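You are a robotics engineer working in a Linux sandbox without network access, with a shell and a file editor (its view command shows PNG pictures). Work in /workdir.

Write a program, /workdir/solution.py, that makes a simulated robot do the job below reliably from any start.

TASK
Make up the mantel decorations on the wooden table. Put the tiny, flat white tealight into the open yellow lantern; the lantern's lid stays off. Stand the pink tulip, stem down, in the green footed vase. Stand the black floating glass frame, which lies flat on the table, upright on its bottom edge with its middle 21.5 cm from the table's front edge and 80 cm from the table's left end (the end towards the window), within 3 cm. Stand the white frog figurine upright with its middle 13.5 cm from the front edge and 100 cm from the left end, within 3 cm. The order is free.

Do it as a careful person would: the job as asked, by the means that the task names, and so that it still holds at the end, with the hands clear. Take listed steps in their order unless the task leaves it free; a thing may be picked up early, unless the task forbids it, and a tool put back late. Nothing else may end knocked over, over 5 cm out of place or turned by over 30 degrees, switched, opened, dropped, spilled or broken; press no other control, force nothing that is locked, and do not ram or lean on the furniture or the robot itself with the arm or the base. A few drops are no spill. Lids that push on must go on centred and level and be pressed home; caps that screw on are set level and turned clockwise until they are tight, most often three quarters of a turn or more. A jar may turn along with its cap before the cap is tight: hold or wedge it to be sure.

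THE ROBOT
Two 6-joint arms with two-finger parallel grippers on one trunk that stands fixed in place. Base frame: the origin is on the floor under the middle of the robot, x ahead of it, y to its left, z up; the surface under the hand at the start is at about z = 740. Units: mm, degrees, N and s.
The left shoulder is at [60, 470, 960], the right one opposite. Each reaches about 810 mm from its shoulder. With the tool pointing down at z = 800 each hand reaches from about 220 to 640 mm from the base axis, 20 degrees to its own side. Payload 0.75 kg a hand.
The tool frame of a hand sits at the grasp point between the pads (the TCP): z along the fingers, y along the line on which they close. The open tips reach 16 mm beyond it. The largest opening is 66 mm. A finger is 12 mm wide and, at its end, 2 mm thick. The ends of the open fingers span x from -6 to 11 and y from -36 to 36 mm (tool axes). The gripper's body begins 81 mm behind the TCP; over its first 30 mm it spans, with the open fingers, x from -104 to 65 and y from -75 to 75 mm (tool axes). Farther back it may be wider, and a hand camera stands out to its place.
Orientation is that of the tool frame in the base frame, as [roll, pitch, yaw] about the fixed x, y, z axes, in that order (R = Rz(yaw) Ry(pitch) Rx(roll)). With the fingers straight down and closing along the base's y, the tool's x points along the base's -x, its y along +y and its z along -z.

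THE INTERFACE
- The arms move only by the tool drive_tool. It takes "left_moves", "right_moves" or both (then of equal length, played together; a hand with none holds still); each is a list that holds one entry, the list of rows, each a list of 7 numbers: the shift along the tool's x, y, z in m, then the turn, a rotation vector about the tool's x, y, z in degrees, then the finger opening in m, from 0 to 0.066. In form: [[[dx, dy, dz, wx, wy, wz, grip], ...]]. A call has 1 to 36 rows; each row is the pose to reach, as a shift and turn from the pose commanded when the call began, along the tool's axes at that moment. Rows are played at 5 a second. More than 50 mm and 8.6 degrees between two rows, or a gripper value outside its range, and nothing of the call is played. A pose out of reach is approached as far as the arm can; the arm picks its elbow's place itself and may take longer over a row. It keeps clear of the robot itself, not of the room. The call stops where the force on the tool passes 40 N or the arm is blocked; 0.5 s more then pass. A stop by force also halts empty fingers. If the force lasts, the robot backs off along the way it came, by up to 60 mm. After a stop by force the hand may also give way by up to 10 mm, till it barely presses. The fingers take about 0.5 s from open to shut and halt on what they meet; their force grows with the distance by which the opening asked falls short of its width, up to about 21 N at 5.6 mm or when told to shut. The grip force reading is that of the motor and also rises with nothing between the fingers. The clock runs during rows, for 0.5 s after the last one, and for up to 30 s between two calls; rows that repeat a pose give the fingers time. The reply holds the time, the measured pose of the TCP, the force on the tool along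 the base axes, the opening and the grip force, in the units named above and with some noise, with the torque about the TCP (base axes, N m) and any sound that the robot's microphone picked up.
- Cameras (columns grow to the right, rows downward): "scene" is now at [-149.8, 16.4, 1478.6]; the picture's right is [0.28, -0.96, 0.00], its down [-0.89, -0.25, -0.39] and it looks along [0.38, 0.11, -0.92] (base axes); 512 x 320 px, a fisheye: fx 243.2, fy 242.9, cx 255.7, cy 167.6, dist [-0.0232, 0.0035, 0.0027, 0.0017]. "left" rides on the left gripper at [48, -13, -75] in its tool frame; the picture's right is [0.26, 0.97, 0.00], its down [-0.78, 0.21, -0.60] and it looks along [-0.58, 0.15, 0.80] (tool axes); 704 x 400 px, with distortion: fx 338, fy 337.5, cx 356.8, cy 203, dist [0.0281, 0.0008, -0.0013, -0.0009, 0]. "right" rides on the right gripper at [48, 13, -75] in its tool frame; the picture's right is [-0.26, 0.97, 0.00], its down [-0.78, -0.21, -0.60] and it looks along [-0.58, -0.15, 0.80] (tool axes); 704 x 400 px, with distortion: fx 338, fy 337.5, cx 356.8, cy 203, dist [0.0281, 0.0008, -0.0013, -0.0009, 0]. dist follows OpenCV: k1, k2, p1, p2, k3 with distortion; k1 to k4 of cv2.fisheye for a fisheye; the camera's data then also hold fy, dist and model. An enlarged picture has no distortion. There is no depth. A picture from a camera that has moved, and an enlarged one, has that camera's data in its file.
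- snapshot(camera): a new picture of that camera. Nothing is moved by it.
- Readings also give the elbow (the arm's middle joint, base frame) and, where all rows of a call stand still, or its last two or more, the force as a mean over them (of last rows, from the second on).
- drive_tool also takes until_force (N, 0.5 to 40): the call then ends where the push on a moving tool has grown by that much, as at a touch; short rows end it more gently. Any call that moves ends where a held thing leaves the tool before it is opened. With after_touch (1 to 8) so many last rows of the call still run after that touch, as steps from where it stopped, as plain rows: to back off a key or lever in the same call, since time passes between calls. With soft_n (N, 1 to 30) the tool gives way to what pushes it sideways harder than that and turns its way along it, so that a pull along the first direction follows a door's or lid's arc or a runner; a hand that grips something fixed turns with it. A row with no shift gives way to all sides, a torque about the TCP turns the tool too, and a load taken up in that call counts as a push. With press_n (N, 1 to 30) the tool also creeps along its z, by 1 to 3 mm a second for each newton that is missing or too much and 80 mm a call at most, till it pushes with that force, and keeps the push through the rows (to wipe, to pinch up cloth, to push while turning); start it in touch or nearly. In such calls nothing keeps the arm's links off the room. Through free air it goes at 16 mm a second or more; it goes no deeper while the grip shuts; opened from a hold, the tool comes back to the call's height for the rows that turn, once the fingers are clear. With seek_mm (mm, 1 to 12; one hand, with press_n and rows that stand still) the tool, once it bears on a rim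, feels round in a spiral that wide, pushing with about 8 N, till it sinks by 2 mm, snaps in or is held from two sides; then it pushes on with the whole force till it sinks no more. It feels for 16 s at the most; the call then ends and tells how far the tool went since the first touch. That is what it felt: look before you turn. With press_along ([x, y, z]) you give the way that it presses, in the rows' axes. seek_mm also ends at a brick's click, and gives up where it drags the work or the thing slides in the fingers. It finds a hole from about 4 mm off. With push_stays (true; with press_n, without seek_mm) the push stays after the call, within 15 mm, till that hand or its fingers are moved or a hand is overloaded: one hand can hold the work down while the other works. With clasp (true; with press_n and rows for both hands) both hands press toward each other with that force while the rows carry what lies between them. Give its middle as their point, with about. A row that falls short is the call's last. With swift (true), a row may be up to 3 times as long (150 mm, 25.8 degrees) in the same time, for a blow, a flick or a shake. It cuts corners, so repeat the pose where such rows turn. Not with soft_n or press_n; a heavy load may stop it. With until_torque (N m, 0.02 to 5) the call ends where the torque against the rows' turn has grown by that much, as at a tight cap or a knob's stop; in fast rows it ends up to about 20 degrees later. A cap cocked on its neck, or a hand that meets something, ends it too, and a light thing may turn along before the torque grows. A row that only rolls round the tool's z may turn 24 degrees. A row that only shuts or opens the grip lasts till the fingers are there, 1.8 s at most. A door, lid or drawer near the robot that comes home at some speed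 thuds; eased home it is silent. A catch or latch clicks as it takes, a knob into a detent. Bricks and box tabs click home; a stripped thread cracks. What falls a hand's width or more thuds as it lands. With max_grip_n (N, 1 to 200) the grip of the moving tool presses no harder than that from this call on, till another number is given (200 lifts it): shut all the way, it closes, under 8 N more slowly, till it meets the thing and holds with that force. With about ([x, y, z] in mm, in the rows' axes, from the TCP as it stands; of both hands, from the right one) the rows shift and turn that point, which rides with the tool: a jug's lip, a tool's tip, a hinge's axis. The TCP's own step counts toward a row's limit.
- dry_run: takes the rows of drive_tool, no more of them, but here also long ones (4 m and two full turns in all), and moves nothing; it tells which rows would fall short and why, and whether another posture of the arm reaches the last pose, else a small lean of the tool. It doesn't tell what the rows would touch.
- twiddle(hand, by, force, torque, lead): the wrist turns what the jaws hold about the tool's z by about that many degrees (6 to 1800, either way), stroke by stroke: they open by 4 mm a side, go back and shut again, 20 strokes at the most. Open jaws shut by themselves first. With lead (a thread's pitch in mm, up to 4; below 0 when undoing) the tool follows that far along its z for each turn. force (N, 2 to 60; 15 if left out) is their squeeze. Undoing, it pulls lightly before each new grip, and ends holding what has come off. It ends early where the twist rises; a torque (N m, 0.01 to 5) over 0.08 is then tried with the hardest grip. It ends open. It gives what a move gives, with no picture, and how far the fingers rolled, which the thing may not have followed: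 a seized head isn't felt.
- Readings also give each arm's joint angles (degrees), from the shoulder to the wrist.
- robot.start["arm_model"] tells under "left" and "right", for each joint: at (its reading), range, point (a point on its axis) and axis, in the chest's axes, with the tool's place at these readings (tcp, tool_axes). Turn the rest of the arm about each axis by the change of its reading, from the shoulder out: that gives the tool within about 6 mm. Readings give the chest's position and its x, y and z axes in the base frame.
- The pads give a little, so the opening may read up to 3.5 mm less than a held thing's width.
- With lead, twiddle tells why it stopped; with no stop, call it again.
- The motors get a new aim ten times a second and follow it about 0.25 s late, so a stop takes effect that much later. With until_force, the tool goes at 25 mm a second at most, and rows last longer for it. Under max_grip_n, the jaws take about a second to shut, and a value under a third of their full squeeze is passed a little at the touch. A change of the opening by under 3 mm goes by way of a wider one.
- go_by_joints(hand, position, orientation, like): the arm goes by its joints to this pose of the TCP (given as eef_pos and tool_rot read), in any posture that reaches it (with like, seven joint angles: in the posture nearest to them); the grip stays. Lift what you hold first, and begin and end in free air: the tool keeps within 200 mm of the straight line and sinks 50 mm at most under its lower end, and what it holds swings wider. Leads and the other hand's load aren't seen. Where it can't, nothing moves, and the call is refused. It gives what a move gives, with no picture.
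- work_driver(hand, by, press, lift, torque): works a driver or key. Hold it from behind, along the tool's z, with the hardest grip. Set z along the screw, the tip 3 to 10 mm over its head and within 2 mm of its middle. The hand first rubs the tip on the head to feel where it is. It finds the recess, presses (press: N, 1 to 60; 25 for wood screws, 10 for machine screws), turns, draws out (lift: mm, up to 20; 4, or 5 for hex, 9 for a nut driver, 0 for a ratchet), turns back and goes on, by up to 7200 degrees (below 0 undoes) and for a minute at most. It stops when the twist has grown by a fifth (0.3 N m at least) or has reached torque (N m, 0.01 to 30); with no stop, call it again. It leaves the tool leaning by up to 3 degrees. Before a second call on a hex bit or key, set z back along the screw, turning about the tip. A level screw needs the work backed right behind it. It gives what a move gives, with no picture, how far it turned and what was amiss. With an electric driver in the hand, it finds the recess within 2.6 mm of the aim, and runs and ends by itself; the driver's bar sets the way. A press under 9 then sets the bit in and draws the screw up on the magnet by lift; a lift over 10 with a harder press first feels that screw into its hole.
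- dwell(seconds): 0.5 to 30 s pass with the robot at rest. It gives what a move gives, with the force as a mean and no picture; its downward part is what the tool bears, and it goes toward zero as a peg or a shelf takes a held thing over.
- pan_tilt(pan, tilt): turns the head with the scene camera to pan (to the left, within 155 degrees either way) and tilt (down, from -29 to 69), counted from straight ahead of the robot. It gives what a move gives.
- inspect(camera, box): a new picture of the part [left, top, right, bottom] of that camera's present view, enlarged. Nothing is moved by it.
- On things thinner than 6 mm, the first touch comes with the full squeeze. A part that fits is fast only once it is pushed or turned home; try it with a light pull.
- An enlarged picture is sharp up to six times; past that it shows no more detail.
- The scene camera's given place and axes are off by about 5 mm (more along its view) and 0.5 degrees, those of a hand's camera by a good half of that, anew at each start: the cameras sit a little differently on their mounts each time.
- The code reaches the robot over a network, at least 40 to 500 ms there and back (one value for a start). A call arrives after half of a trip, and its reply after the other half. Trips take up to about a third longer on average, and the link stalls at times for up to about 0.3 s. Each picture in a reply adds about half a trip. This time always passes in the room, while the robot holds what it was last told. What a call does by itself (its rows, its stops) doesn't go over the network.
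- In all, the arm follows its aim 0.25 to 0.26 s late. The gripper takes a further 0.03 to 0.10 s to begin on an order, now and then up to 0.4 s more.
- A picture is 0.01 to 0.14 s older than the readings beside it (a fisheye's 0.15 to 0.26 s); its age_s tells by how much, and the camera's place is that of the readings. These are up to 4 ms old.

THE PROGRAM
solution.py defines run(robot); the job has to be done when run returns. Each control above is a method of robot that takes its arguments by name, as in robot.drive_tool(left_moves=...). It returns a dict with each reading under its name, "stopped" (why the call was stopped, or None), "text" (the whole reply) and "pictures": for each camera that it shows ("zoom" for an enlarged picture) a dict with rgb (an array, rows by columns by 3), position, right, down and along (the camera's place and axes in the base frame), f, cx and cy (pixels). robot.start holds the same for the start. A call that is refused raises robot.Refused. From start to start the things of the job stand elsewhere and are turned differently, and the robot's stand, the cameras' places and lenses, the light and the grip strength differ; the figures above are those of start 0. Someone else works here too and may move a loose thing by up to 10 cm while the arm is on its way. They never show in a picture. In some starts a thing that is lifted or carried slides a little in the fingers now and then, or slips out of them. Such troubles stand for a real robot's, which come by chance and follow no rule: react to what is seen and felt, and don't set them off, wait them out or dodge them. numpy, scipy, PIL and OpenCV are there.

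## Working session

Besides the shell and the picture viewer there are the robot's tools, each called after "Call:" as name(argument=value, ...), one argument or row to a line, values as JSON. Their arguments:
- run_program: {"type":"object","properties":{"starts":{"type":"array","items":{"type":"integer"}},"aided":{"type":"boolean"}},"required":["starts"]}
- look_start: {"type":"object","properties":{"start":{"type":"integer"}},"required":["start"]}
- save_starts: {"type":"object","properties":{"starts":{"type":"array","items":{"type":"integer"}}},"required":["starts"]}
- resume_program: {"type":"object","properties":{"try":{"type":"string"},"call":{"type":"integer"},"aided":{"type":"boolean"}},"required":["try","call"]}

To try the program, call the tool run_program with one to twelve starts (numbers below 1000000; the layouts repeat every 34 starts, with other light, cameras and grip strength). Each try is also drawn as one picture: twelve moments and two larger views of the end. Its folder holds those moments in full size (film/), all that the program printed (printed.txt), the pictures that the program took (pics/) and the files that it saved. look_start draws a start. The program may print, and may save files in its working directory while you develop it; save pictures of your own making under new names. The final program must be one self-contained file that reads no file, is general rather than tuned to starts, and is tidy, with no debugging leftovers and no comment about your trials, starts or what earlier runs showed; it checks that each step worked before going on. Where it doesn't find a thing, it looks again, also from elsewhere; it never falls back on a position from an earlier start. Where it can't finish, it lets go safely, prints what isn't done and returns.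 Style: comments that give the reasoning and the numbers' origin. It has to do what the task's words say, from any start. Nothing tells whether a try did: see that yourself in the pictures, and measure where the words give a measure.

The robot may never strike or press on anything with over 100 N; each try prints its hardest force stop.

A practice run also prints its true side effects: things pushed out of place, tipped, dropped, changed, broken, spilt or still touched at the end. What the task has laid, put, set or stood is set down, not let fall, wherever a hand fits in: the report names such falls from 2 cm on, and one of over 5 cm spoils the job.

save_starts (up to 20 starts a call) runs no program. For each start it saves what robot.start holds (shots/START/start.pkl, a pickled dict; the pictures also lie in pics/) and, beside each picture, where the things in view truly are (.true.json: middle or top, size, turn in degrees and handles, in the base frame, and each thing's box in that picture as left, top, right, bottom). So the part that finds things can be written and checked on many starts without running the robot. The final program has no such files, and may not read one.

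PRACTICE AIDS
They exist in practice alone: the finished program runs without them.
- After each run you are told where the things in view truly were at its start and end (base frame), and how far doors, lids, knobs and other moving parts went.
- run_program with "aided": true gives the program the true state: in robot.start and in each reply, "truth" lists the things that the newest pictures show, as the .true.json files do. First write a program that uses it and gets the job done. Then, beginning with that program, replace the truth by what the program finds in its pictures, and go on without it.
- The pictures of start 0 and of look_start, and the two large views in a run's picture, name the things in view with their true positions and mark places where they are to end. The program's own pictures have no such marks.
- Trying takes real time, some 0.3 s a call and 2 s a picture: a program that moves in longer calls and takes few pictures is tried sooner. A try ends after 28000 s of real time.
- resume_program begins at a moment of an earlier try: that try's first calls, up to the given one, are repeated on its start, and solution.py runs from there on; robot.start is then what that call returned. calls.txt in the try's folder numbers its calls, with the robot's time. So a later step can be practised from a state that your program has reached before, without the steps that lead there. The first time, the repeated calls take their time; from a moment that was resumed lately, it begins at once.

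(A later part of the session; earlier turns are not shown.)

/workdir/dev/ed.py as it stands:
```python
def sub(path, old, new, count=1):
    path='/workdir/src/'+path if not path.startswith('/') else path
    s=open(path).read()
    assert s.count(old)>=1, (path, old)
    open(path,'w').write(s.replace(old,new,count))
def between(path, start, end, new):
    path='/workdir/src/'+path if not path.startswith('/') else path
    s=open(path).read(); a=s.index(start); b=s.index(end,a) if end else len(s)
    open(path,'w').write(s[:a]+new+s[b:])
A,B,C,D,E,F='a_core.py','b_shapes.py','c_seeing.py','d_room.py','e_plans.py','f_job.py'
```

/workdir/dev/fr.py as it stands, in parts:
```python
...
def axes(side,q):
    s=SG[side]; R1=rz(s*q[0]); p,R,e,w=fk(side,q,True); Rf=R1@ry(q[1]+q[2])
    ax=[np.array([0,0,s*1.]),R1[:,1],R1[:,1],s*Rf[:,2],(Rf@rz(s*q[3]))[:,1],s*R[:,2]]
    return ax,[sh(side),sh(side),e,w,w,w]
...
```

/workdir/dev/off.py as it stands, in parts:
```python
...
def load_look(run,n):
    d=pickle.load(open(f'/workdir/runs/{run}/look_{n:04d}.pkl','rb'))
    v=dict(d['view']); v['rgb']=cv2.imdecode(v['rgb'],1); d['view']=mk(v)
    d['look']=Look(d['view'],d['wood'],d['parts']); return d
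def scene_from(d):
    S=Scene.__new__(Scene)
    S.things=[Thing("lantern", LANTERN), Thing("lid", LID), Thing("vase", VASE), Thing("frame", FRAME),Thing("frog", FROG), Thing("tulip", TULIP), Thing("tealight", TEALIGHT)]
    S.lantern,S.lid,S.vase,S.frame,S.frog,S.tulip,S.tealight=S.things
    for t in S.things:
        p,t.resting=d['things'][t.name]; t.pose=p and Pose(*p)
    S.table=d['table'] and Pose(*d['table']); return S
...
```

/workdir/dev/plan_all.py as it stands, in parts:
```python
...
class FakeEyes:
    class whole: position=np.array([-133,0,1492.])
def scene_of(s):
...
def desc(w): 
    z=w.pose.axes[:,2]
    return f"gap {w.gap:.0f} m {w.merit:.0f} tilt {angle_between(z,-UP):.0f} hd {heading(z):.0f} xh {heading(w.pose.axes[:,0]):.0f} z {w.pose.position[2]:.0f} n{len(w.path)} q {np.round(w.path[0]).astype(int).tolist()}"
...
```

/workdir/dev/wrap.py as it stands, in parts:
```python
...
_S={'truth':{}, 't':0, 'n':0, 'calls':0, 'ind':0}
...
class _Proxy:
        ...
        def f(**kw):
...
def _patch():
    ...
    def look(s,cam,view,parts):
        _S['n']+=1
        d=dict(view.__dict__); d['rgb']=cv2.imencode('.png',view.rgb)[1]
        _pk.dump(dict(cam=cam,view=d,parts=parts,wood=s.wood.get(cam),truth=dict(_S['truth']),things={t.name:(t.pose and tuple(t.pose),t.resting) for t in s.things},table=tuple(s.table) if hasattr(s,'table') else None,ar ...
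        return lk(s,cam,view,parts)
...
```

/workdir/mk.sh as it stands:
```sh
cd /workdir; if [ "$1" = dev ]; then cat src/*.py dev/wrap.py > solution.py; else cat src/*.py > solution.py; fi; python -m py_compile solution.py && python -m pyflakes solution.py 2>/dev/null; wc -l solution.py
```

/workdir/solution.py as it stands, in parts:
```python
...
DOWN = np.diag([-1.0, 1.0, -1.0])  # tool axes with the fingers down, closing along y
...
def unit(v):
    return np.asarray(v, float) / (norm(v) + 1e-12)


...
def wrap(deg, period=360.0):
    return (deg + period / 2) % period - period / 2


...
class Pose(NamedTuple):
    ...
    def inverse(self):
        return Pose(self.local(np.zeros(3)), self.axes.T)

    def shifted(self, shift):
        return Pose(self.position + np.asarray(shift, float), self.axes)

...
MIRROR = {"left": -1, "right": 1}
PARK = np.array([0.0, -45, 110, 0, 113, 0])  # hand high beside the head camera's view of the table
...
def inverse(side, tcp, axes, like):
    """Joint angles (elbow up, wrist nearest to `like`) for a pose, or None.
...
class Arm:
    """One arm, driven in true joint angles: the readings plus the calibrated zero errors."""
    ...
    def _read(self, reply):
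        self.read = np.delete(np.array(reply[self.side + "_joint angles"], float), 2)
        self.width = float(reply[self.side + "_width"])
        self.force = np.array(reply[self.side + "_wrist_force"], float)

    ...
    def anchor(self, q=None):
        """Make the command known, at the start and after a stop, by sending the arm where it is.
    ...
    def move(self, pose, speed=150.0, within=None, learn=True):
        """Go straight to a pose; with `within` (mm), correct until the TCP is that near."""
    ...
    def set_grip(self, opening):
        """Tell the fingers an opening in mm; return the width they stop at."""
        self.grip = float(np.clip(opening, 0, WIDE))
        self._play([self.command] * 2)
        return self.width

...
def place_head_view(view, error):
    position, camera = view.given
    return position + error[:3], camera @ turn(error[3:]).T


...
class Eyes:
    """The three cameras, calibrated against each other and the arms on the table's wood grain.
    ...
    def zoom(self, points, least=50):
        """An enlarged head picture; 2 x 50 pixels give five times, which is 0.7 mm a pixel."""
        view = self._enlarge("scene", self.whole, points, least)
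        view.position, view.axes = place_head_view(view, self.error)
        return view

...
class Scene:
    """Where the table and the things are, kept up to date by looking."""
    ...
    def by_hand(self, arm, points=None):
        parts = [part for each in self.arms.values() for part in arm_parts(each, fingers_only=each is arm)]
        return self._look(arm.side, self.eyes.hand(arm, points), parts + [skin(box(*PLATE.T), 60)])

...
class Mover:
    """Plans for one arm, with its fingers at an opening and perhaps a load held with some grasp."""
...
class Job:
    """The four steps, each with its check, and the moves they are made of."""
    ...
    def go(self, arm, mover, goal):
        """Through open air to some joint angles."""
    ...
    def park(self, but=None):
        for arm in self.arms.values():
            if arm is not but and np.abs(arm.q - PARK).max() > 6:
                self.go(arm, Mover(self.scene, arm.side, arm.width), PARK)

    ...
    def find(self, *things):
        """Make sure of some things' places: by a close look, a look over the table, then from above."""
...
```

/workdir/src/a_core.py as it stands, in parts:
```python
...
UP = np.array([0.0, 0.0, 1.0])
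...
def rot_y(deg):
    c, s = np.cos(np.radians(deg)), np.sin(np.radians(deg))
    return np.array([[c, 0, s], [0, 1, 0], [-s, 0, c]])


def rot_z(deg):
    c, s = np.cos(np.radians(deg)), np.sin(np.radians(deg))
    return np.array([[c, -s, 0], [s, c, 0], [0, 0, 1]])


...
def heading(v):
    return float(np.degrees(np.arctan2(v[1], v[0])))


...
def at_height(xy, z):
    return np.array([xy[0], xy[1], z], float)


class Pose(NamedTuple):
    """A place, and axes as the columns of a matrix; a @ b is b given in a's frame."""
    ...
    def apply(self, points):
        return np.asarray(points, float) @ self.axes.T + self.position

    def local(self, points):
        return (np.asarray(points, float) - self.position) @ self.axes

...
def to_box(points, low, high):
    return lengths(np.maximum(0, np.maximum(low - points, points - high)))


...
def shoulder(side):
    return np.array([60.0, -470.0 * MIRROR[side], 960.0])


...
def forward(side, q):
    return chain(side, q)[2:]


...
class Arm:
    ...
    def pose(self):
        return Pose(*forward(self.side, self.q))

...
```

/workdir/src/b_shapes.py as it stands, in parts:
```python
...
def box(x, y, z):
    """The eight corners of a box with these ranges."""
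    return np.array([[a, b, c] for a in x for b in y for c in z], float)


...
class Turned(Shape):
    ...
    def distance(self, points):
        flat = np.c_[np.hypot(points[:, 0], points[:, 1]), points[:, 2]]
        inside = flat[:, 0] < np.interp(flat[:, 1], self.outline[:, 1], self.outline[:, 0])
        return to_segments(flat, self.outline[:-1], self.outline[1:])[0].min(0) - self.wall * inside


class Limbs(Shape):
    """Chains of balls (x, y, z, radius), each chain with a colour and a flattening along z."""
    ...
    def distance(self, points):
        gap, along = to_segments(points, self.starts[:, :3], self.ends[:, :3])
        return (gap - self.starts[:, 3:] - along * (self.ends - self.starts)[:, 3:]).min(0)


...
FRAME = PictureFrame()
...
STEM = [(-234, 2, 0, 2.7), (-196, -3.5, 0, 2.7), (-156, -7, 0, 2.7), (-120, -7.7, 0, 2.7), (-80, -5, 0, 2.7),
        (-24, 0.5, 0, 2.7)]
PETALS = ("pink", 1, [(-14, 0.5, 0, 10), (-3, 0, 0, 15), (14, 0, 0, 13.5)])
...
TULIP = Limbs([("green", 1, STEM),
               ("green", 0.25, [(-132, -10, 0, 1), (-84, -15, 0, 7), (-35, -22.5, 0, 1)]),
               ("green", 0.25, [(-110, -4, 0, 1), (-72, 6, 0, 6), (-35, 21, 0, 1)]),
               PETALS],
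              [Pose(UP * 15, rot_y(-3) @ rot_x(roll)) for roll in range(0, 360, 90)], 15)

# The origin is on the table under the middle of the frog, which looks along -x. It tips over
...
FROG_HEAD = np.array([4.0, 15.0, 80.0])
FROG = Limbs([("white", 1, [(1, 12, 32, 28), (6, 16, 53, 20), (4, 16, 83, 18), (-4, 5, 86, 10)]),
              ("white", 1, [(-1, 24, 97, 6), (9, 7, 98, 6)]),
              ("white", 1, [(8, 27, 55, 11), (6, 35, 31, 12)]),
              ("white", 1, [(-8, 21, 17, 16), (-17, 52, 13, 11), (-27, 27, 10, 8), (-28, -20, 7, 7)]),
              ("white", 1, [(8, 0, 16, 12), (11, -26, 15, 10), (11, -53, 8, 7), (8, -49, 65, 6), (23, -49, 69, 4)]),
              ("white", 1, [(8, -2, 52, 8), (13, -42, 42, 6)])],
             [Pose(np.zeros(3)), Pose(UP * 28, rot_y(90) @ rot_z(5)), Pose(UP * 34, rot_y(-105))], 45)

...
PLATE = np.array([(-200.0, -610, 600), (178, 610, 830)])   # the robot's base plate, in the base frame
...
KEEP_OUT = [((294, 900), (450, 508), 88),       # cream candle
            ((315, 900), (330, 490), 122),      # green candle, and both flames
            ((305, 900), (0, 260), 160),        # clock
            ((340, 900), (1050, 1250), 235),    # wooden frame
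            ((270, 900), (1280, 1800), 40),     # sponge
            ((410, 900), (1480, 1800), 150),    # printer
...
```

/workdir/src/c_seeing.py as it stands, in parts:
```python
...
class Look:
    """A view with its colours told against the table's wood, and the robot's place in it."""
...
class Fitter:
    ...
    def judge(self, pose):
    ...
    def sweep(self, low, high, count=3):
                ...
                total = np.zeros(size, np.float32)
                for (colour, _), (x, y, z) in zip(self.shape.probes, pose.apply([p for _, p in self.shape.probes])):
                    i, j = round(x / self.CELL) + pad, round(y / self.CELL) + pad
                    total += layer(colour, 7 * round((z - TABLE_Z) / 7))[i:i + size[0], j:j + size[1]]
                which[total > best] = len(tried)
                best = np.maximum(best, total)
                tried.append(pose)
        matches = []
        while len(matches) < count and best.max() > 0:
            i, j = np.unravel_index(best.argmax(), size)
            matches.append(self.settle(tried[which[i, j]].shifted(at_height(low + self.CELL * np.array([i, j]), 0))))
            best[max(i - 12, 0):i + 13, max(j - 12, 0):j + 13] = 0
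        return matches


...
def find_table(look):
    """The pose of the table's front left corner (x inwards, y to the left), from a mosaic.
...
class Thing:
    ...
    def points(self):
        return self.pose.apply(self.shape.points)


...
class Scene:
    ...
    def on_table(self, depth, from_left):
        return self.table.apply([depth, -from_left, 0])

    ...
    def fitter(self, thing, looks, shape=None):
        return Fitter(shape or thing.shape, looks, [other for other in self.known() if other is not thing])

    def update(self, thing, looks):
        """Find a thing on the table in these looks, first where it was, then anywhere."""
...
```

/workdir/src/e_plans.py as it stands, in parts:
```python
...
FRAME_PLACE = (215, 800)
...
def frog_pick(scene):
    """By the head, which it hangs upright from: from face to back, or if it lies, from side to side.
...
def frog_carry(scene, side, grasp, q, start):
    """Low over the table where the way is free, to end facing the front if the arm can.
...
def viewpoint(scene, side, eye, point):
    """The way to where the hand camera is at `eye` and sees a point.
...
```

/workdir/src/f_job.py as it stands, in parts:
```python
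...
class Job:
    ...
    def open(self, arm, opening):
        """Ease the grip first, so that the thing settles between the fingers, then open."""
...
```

```bash
cd /workdir && cat > /tmp/e1.py <<'EOF'
exec(open('/workdir/dev/ed.py').read())
sub(B,'''for roll in range(0, 360, 90)], 15)
''','''for roll in (0, 90, 180)], 15)
TULIP.probes = Limbs([("green", 1, STEM), PETALS], [], 15).probes   # the leaves may stand on edge
''')
sub(C,'while len(matches) < count and best.max() > 0:','for _ in range(count):')
sub(C,'max(j - 12, 0):j + 13] = 0','max(j - 12, 0):j + 13] = -np.inf')
EOF
python /tmp/e1.py; cat > dev/t6.py <<'EOF'
exec(open('/workdir/dev/off.py').read())
import time
N={'tealight':'tealight','lantern':'ceramic lantern','vase':'footed vase','tulip':'silk tulip','frame':'floating frame','frog':'frog figurine'}
for run,n in [('016_start104',134)]+[(f'016_start{s}',51) for s in (102,103,104,105,112,121,128,134)]:
    d=load_look(run,n); S=scene_from(d); t=time.time(); out=''
    S.table=find_table(Look(d['view'],None,[box(*PLATE.T)]))
    for th in S.things:
        th.pose=None
    for th in S.things:
        S.update(th,[d['look']])
        if th.pose is None: out+=f' {th.name} NONE'; continue
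        m=S.fitter(th,[d['look']]).judge(th.pose); p=th.pose.apply([-105,0,0]) if th.name=='tulip' else th.pose.position
        e=p[:2]-d['truth'][N[th.name]]['centre'][:2] if th.name in N else p[:2]
        out+=f' {th.name[:4]} {e.round()} {m.seen:.1f}/{m.purity:.2f}/{m.spill:.2f}'
    print(run[4:],out,'%.0fs'%(time.time()-t))
EOF
python dev/t6.py
```

```text
start104  lant [-4. -9.] 1.0/0.92/0.00 lid [458. 643.] 1.0/0.83/0.00 vase [ 2. -8.] 1.0/0.90/0.00 fram [-5. -8.] 1.0/0.91/0.06 frog [-8. -5.] 1.0/0.97/0.00 tuli [ 2. -7.] 1.0/0.91/0.00 tealight NONE 23s
start102  lant [-4.  2.] 1.0/0.94/0.00 lid [399. 606.] 1.0/0.89/0.00 vase [-3.  4.] 1.0/0.93/0.00 fram [-1.  2.] 1.0/0.92/0.06 frog [2. 2.] 1.0/0.97/0.00 tuli [4. 4.] 0.7/0.91/0.00 teal [-1.  4.] 1.0/1.00/0.00 22s
start103  lant [-1. -0.] 1.0/0.92/0.00 lid [351. 653.] 1.0/0.84/0.01 vase [-2. -1.] 1.0/0.87/0.00 fram [ 3. -0.] 1.0/0.92/0.03 frog [7. 1.] 1.0/0.96/0.00 tuli [4. 0.] 0.9/0.93/0.01 teal [1. 1.] 1.0/0.99/0.00 22s
start104  lant [-4. -9.] 1.0/0.92/0.00 lid [458. 643.] 1.0/0.83/0.00 vase [ 2. -9.] 1.0/0.90/0.00 fram [-5. -8.] 1.0/0.91/0.06 frog [-7. -5.] 1.0/0.97/0.00 tuli [ 5. -8.] 0.8/0.93/0.00 teal [ 4. -5.] 1.0/0.99/0.00 25s
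start105  lant [ 0. -7.] 1.0/0.92/0.00 lid [361. 595.] 1.0/0.89/0.00 vase [ 4. -8.] 1.0/0.90/0.00 fram [-2. -5.] 1.0/0.91/0.04 frog [-3. -4.] 1.0/0.96/0.00 tuli [ 9. -6.] 1.0/0.92/0.01 teal [ 6. -5.] 1.0/1.00/0.00 27s
start112  lant [-10.  -4.] 1.0/0.92/0.00 lid [348. 699.] 1.0/0.86/0.00 vase [-7. -5.] 1.0/0.89/0.00 fram [-10.  -2.] 1.0/0.92/0.04 frog [-8. -0.] 1.0/0.94/0.00 tuli [-4. -3.] 0.6/0.92/0.00 teal [-4. -2.] 1.0/0.99/0.00 26s
start121  lant [ 5. -6.] 1.0/0.93/0.00 lid [365. 595.] 1.0/0.88/0.00 vase [ 8. -7.] 1.0/0.91/0.00 fram [ 2. -5.] 1.0/0.91/0.04 frog [ 0. -4.] 1.0/0.97/0.00 tuli [13. -5.] 1.0/0.93/0.01 teal [11. -4.] 1.0/1.00/0.00 23s
start128  lant [ 0. -6.] 1.0/0.92/0.00 lid [461. 496.] 1.0/0.88/0.00 vase [ 5. -7.] 1.0/0.93/0.00 fram [ 1. -5.] 1.0/0.92/0.07 frog [ 2. -4.] 1.0/0.97/0.00 tuli [11. -5.] 1.0/0.93/0.01 teal [ 5. -5.] 1.0/1.00/0.00 20s
start134  lant [-6. -3.] 1.0/0.92/0.00 lid [353. 600.] 1.0/0.88/0.00 vase [-2. -2.] 1.0/0.90/0.00 fram [-7. -3.] 1.0/0.90/0.04 frog [-8. -1.] 1.0/0.98/0.00 tuli [ 4. -2.] 1.0/0.93/0.01 teal [-2. -2.] 1.0/1.00/0.00 22s
```

```bash
cd /workdir && sed -i 's/Pose(UP \* 34, rot_y(-105))/Pose(UP * 36, rot_y(-105))/' src/b_shapes.py && cat > dev/plan_frog.py <<'EOF'
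__name__='x'; exec(open('/workdir/dev/plan_all.py').read())
rng=np.random.default_rng(int(sys.argv[1]))
for s in map(int,sys.argv[2:]):
    S=scene_of(s); S.frame.pose=Pose(S.on_table(*FRAME_PLACE))@FRAME.STANDING; S.tealight.pose=S.lantern.pose; S.tulip.pose=Pose(S.vase.pose.position+UP*261,rot_y(-90))
    w=viewpoint(S,'right',shoulder('right')+[420,150,200],S.vase.pose.position+UP*300); l=S.lantern.pose.position; w2=viewpoint(S,'left',at_height(l,1105),l)
    print(s,'watch',np.round(w.path[-1]),'down',w2 and np.round(w2.path[-1]))
    p0=S.frog.pose.position
    while True:
        S.frog.pose=Pose(p0+rot_z(rng.uniform(0,360))@[rng.uniform(50,100),0,0]+[25,0,0],rot_z(rng.uniform(-30,30)))@FROG.rests[1]
        P=S.table.local(S.frog.points())*[1,-1,1]
        if P[:,0].min()>10 and min(to_box(P,*np.array([a,b,(-100,h)],float).T).min() for a,b,h in KEEP_OUT)>0 and FRAME.distance(S.frame.pose.local(S.frog.points())).min()>0: break
    t=time.time(); print('   frog',S.table.local(S.frog.pose.apply(FROG_HEAD)).round(),round(heading(S.frog.pose.axes[:,2])),'front',S.table.position[0],end=' ')
    try:
        p=frog_pick(S); c=frog_carry(S,p.side,p.grasp,p.way.path[0],S.frog.pose); P=np.array(c.path)
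        print('%.0fs'%(time.time()-t),p.side,desc(p.way),'\n      carry m %.0f'%c.merit,'yaw',round(heading(c.goal.axes[:,0])),'zmax %.0f'%max(forward(p.side,q)[0][2] for q in P),'q',np.round(P[-1]).astype(int).tolist(),'min|q5| %.0f'%abs(P[:,4]).min())
    except Trouble as e: print('%.0fs'%(time.time()-t),e)
EOF
(OMP_NUM_THREADS=1 python dev/plan_frog.py 1 0 1 2 3 4 5 6 7 8 26 > /tmp/p1.txt 2>&1 & OMP_NUM_THREADS=1 python dev/plan_frog.py 2 9 10 11 12 13 14 15 16 17 18 > /tmp/p2.txt 2>&1; wait); cat /tmp/p1.txt /tmp/p2.txt
```

```text
0 watch [ 18.   4.  83.  29.  62. -93.] down [  57.    7.   99.  -49.   55. -100.]
   frog [  128. -1112.    25.] -21 front 255.0 0s right gap 18 m 17 tilt 45 hd 159 xh 159 z 765 n7 q [7, 45, 92, 20, 84, 19] 
      carry m 15 yaw 0 zmax 835 q [52, 18, 129, -84, 37, 130] min|q5| 28
1 watch [  16.    4.   82.   36.   69. -106.] down [ 58.  -1. 109. -51.  55. -97.]
   frog [  210. -1175.    25.] -12 front 205.0 21s no hand has room to take the frog to its place
2 watch [ 18.   4.  83.  31.  63. -96.] down [17. 20. 80. 49. 71. 94.]
   frog [  135. -1218.    25.] -6 front 305.0 3s right gap 18 m 18 tilt 30 hd -171 xh -171 z 765 n13 q [8, 45, 85, -1, 80, -1] 
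      carry m 14 yaw 0 zmax 835 q [57, 34, 111, -87, 56, 122] min|q5| 20
3 watch [ 18.   4.  83.  31.  65. -98.] down [  57.    9.   96.  -49.   55. -101.]
   frog [  312. -1050.    25.] 29 front 205.0 0s no hand has room to take the frog to its place
4 watch [ 17.   4.  83.  32.  64. -98.] down [18. 26. 71. 48. 73. 97.]
   frog [  248. -1151.    25.] 28 front 305.0 3s right gap 18 m 16 tilt 15 hd 43 xh 43 z 765 n12 q [10, 39, 92, 13, 37, 137] 
      carry m 12 yaw 60 zmax 835 q [23, 55, 123, 145, 102, -14] min|q5| 17
5 watch [ 17.   4.  83.  33.  65. -99.] down [ 35.  -6. 115.  51.  52.  99.]
   frog [  261. -1102.    25.] 7 front 205.0 4s no hand has room to take the frog to its place
6 watch [ 19.   4.  83.  26.  60. -89.] down [  51.   12.   93.  -47.   52. -106.]
   frog [  243. -1131.    25.] 25 front 305.0 3s right gap 18 m 16 tilt 15 hd 40 xh 40 z 765 n6 q [7, 38, 95, 14, 36, 137] 
      carry m 12 yaw 60 zmax 835 q [14, 55, 126, 135, 105, -16] min|q5| 17
7 watch [ 19.   3.  83.  26.  59. -88.] down [  50.   12.   92.  -47.   51. -107.]
   frog [  307. -1163.    25.] -2 front 305.0 0s no hand has room to take the frog to its place
8 watch [ 19.   4.  83.  28.  61. -91.] down [  45.   23.   76.  -42.   52. -117.]
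   frog [  212. -1111.    25.] 20 front 305.0 3s no hand has room to take the frog to its place
26 watch [ 20.   4.  83.  23.  60. -86.] down [ 40.  31.  63.  22.  42. 149.]
   frog [  126. -1058.    25.] 15 front 305.0 4s right gap 18 m 17 tilt 45 hd -180 xh -180 z 765 n7 q [7, 54, 73, 5, 97, 5] 
      carry m 13 yaw 20 zmax 835 q [14, 13, 140, 149, 22, -141] min|q5| 19
9 watch [ 19.   3.  83.  27.  59. -89.] down [  55.    3.  105.  -50.   53. -100.]
   frog [  162. -1127.    25.] 19 front 305.0 7s right gap 18 m 18 tilt 15 hd -161 xh -161 z 765 n12 q [19, 42, 85, 0, 67, 0] 
      carry m 7 yaw 0 zmax 835 q [58, 38, 117, 71, -65, -24] min|q5| 2
10 watch [ 18.   4.  83.  31.  64. -97.] down [ 20.  22.  77.  38. 111.  55.]
   frog [  247. -1063.    25.] 14 front 205.0 11s no hand has room to take the frog to its place
11 watch [  16.    4.   82.   35.   67. -104.] down [15.  7. 98. 50. 68. 88.]
   frog [  170. -1174.    25.] -14 front 255.0 28s right gap 18 m 16 tilt 30 hd 166 xh -14 z 765 n8 q [15, 44, 87, 14, 77, -158] 
      carry m 6 yaw -30 zmax 835 q [65, 44, 88, -61, 77, -49] min|q5| 26
12 watch [  17.    4.   83.   33.   65. -100.] down [17. 17. 85. 49. 70. 92.]
   frog [  246. -1221.    25.] -21 front 255.0 14s no hand has room to take the frog to its place
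13 watch [ 18.   4.  83.  31.  64. -97.] down [  50.   18.   82.  -45.   54. -110.]
   frog [   97. -1289.    25.] 11 front 255.0 11s right gap 18 m 15 tilt 75 hd -154 xh -154 z 765 n9 q [2, 60, 84, -24, 108, -15] 
      carry m 15 yaw 0 zmax 835 q [45, 24, 106, -26, 55, 64] min|q5| 13
14 watch [  16.    4.   82.   35.   70. -106.] down [  51.   14.   88.  -47.   53. -108.]
   frog [  218. -1180.    25.] -9 front 255.0 3s no hand has room to take the frog to its place
15 watch [ 19.   3.  83.  27.  60. -89.] down [  52.   17.   85.  -46.   54. -108.]
   frog [  217. -1210.    25.] 17 front 305.0 3s right gap 18 m 16 tilt 15 hd 32 xh 32 z 765 n6 q [-2, 33, 104, 16, 31, 133] 
      carry m 12 yaw 60 zmax 835 q [14, 55, 126, 135, 105, -16] min|q5| 16
16 watch [ 18.   4.  83.  30.  64. -97.] down [  52.   10.   94.  -48.   52. -106.]
   frog [ 203. -990.   25.] -2 front 255.0 0s right gap 18 m 17 tilt 30 hd 178 xh 178 z 765 n13 q [25, 56, 62, 13, 90, 23] 
      carry m 15 yaw 0 zmax 835 q [57, 24, 132, -102, 52, 153] min|q5| 26
17 watch [ 18.   4.  83.  29.  62. -93.] down [ 58.   2. 105. -50.  55. -98.]
   frog [  200. -1266.    25.] -24 front 255.0 6s no hand has room to take the frog to its place
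18 watch [  17.    4.   83.   34.   66. -102.] down [24. 11. 94. 50. 62. 95.]
   frog [  186. -1125.    25.] 11 front 205.0 3s no hand has room to take the frog to its place
```

```bash
cd /workdir && python - <<'EOF'
s=open('dev/wrap.py').read()
s=s.replace("arms={k:(a.q,a.width) for k,a in s.arms.items()})","arms={k:(a.q,a.width) for k,a in s.arms.items()},cal=(s.eyes.error,{k:(a.zero,a.mount,a.drift,a.grip) for k,a in s.arms.items()}),woods=s.wood)")
open('dev/wrap.py','w').write(s)
EOF
cat > dev/resume.py <<'EOF'
# usage: resume.py RUN LOOK [body.py] : builds a solution.py that takes over the state saved with that look
import sys,pickle,re,glob,numpy as np
run,n=sys.argv[1],int(sys.argv[2])
d=pickle.load(open(f'/workdir/runs/{run}/look_{n:04d}.pkl','rb'))
if 'cal' not in d:
    line=open(f'/workdir/runs/{run}/log.txt').readline(); v=[float(x) for x in re.findall(r'-?\d+\.\d*',line[line.index('['):])]
    d['cal']=(np.array(v[:6]),{k:(np.array(v[6+9*i:12+9*i]),np.r_[v[12+9*i:15+9*i],0,0,0],np.zeros(6),min(66,round(d['arms'][k][1]))) for i,k in enumerate(('left','right'))}); d['woods']={}
st={k:d[k] for k in('cal','woods','things','table','truth')}
src=''.join(open(f).read() for f in sorted(glob.glob('/workdir/src/*.py')))+open('/workdir/dev/wrap.py').read()
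src+=f'''
_ST=_pk.loads({pickle.dumps(st)!r})
class _NoPan:
    def __init__(s,r): s._r=r
    def __getattr__(s,k): return (lambda **kw:None) if k=='pan_tilt' else getattr(s._r,k)
def get_ready(robot):
    if 'left_joint angles' not in robot.start: robot._r.start=robot.dwell(seconds=0.5)
    arms={{s:Arm(robot,s) for s in MIRROR}}
    for k,a in arms.items(): a.zero,a.mount,a.drift,a.grip=_ST['cal'][1][k]; a.anchor()
    e=Eyes(_NoPan(robot),arms); e.error=_ST['cal'][0]; e.whole.position,e.whole.axes=place_head_view(e.whole,e.error); e.tiles=[e.whole]
    return e
find_table=lambda look:Pose(*_ST['table'])
_si=Scene.__init__
def _init(s,e):
    _si(s,e); s.wood.update(_ST['woods'])
    for t in s.things: p,t.resting=_ST['things'][t.name]; t.pose=p and Pose(*p)
Scene.__init__=_init
'''
if len(sys.argv)>3: src+=open(sys.argv[3]).read()
open('/workdir/solution.py','w').write(src)
EOF
cat > /tmp/body.py <<'EOF'
def _work(job):
    S=job.scene; arm=job.arms['right']; robot=arm.robot
    S.frog.pose=None; job.park(); job.find(S.frog); frog=S.frog.pose
    def show(tag):
        o=robot.dwell(seconds=0.5); arm._read(o); t=_S['truth']['frog figurine']; print(tag,arm.tcp,'w',arm.width,'g',o['right_grasp_force'],'F',arm.force,t['centre'],t['yaw'],t['tilt'])
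    pose=Pose(frog.apply(FROG_HEAD),rot_z(heading(frog.axes[:,2]))@DOWN); print(pose.position)
    job.go(arm,Mover(S,'right',66),inverse('right',*pose.shifted(UP*80),PARK)); arm.set_grip(66)
    arm.move(pose.shifted(UP*16),60,within=1.2); arm.move(pose,30); show('at')
    arm.set_grip(0); show('shut')
    c=unit(frog.axes[:,2]*[1,1,0]); r=70
    for a in (15,30,45,60,75,90):
        arm.move(pose.shifted(-c*r*(1-np.cos(np.radians(a)))*0.8+UP*55*np.sin(np.radians(a))),30); show(a)
    arm.move(arm.pose.shifted(UP*15),30); show('up')
    S.eyes.zoom(arm.tcp); S.by_hand(arm)
    for g in (14,10,7,5,4):
        robot.drive_tool(right_moves=[[[0,0,0,0,0,0,0]]*5],max_grip_n=g); show(f'grip {g}')
    S.eyes.zoom(arm.tcp)
    return []
Job.work=_work
EOF
python dev/resume.py 016_start103 162 /tmp/body.py; python - <<'EOF'
import json
for s in range(34):
    th={t['name']:t for t in json.load(open(f'/workdir/shots/{s}/pics/000_scene.true.json'))['things']}
    t=th['framing table']; t=t.get('top',t.get('centre')); f=th.get('frog figurine')
    print(f and (f['centre'][0]-t[0]+320,t[1]+900-f['centre'][1]),end=' ')
EOF
```

```text
(120.0, 1090.0) (147.0, 1252.0) (83.0, 1241.0) (238.0, 1175.0) (169.0, 1259.0) (214.0, 1122.0) (139.0, 1099.0) (127.0, 1194.0) (170.0, 1118.0) (71.0, 1232.0) (81.0, 1141.0) (44.0, 1219.0) (184.0, 1141.0) (62.0, 1246.0) (158.0, 1220.0) (214.0, 1241.0) (138.0, 1090.0) (115.0, 1196.0) (57.0, 1245.0) (209.0, 1174.0) (101.0, 1219.0) (90.0, 1186.0) (147.0, 1129.0) (119.0, 1191.0) (182.0, 1169.0) (34.0, 1093.0) (103.0, 1089.0) (180.0, 1113.0) (260.0, 1093.0) (65.0, 1151.0) (116.0, 1259.0) (56.0, 1093.0) (185.0, 1241.0) (115.0, 1199.0) 
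```

Call:
resume_program(
  try="016_start103",
  call=159,
  aided=true,
)

```text
start 103: the program ran to its end; ended at 460 s after 48 calls; force stops 0; side effects: white frog is still touched; picture: runs/018_start103/film.png
truly, at the start (base frame, mm): tealight middle [290.0, 350.0, 748.0], turned -90.0 degrees; ceramic lantern middle [362.0, 181.0, 848.0], turned -68.0 degrees; silk tulip middle [366.0, 309.0, 751.0], turned -90.0 degrees; footed vase middle [302.0, 456.0, 828.0], turned -40.0 degrees; floating frame middle [354.0, -130.0, 755.0], turned 90.0 degrees; framing table top [525.0, -100.0, 740.0], turned -90.0 degrees; frog figurine middle [352.0, -452.0, 790.0], turned -90.0 degrees; top rail middle [580.0, -350.0, 957.0], turned 78.0 degrees; glazed beach photo middle [580.0, -350.0, 853.0], turned 78.0 degrees; flameless candle middle [530.0, 320.0, 791.0], turned -90.0 degrees
truly, at the end (base frame, mm): tealight middle [364.0, 181.0, 753.0], turned -36.0 degrees; ceramic lantern middle [362.0, 181.0, 848.0], turned -68.0 degrees; silk tulip middle [300.0, 472.0, 892.0], turned -162.0 degrees; footed vase middle [302.0, 456.0, 828.0], turned -40.0 degrees; floating frame middle [412.0, -3.0, 854.0], turned 89.0 degrees; frog figurine middle [342.0, -540.0, 823.0], turned -108.0 degrees; sponge middle [530.0, -530.0, 756.0]; glazed beach photo middle [580.0, -350.0, 853.0], turned 78.0 degrees; floating frame middle [580.0, -350.0, 854.0], turned 78.0 degrees; memory stick middle [614.0, -651.0, 744.0], turned -70.0 degrees; top rail middle [580.0, -350.0, 957.0], turned 78.0 degrees; power key middle [656.0, -752.0, 818.0], slid to -0.0 (shut 0.0, open 2.0); print key middle [656.0, -788.0, 818.0], slid to -0.0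 (shut 0.0, open 2.0); glazed desert photo middle [730.0, -371.0, 742.0], turned 0.0 degrees; microfibre cloth middle [774.0, -583.0, 743.0]; paper drawer middle [676.0, -830.0, 757.0], slid to 0.0 (shut 0.0, open 115.0)
truly, parts that move: right framing table drawer slides from 0 (shut) to 685 (open) mm: 0 at the start, 0 to 0 on the way, 0 at the end; power key slides from 0 (shut) to 2 (open) mm: -0 at the start, -0 to -0 on the way, -0 at the end; paper drawer slides from 0 (shut) to 115 (open) mm: 0 at the start, 0 to 0 on the way, 0 at the end; print key slides from 0 (shut) to 2 (open) mm: -0 at the start, -0 to -0 on the way, -0 at the end
[ 428.5 -559.2  765.3]
at [ 427.8 -558.8  765.1] w 65.4 g 0.1 F [ 2.2 -2.4  5. ] [391.0, -562.0, 772.0] -111.0 90
shut [ 428.2 -558.8  764.8] w 35.4 g 32.4 F [-5.5  1.2  4.5] [391.0, -562.0, 772.0] -111.0 91
15 [ 425.6 -555.9  779. ] w 35.4 g 32.1 F [  9.9  -1.1 -11.3] [389.0, -559.0, 787.0] -111.0 91
30 [ 420.  -555.3  792.4] w 35.4 g 33.0 F [14.4 -2.4 -8.4] [384.0, -559.0, 800.0] -111.0 91
45 [ 414.  -553.3  803.7] w 35.4 g 32.7 F [ 12.7  -4.7 -10.6] [377.0, -556.0, 811.0] -111.0 91
60 [ 402.8 -546.9  813. ] w 35.4 g 32.5 F [12.6 -4.4 -9.6] [366.0, -550.0, 821.0] -111.0 91
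75 [ 390.5 -544.1  818.7] w 35.4 g 32.7 F [12.1 -2.8 -8.9] [354.0, -547.0, 827.0] -111.0 91
90 [ 377.9 -536.7  820.9] w 35.4 g 32.6 F [12.2 -2.4 -7.5] [341.0, -540.0, 828.0] -111.0 91
up [ 379.1 -537.4  837.6] w 35.4 g 32.7 F [  2.6   0.4 -11.6] [342.0, -540.0, 845.0] -111.0 91
grip 14 [ 379.5 -538.1  838.5] w 35.6 g 14.4 F [  3.4  -0.3 -10.3] [343.0, -541.0, 846.0] -111.0 90
grip 10 [ 380.  -538.6  839.1] w 35.7 g 10.7 F [ 8.7 -1.4 -8. ] [343.0, -541.0, 847.0] -111.0 90
grip 7 [ 380.5 -538.7  840.1] w 35.9 g 6.8 F [ 0.6 -0.5 -8.4] [344.0, -541.0, 847.0] -111.0 90
grip 5 [ 381.2 -538.8  840.4] w 35.9 g 6.8 F [ 1.9 -0.5 -9. ] [344.0, -541.0, 848.0] -111.0 90
grip 4 [ 381.4 -539.1  841. ] w 35.7 g 2.7 F [ 4.3 -1.5 -7.1] [342.0, -540.0, 823.0] -108.0 36
All four decorations are in place.
```

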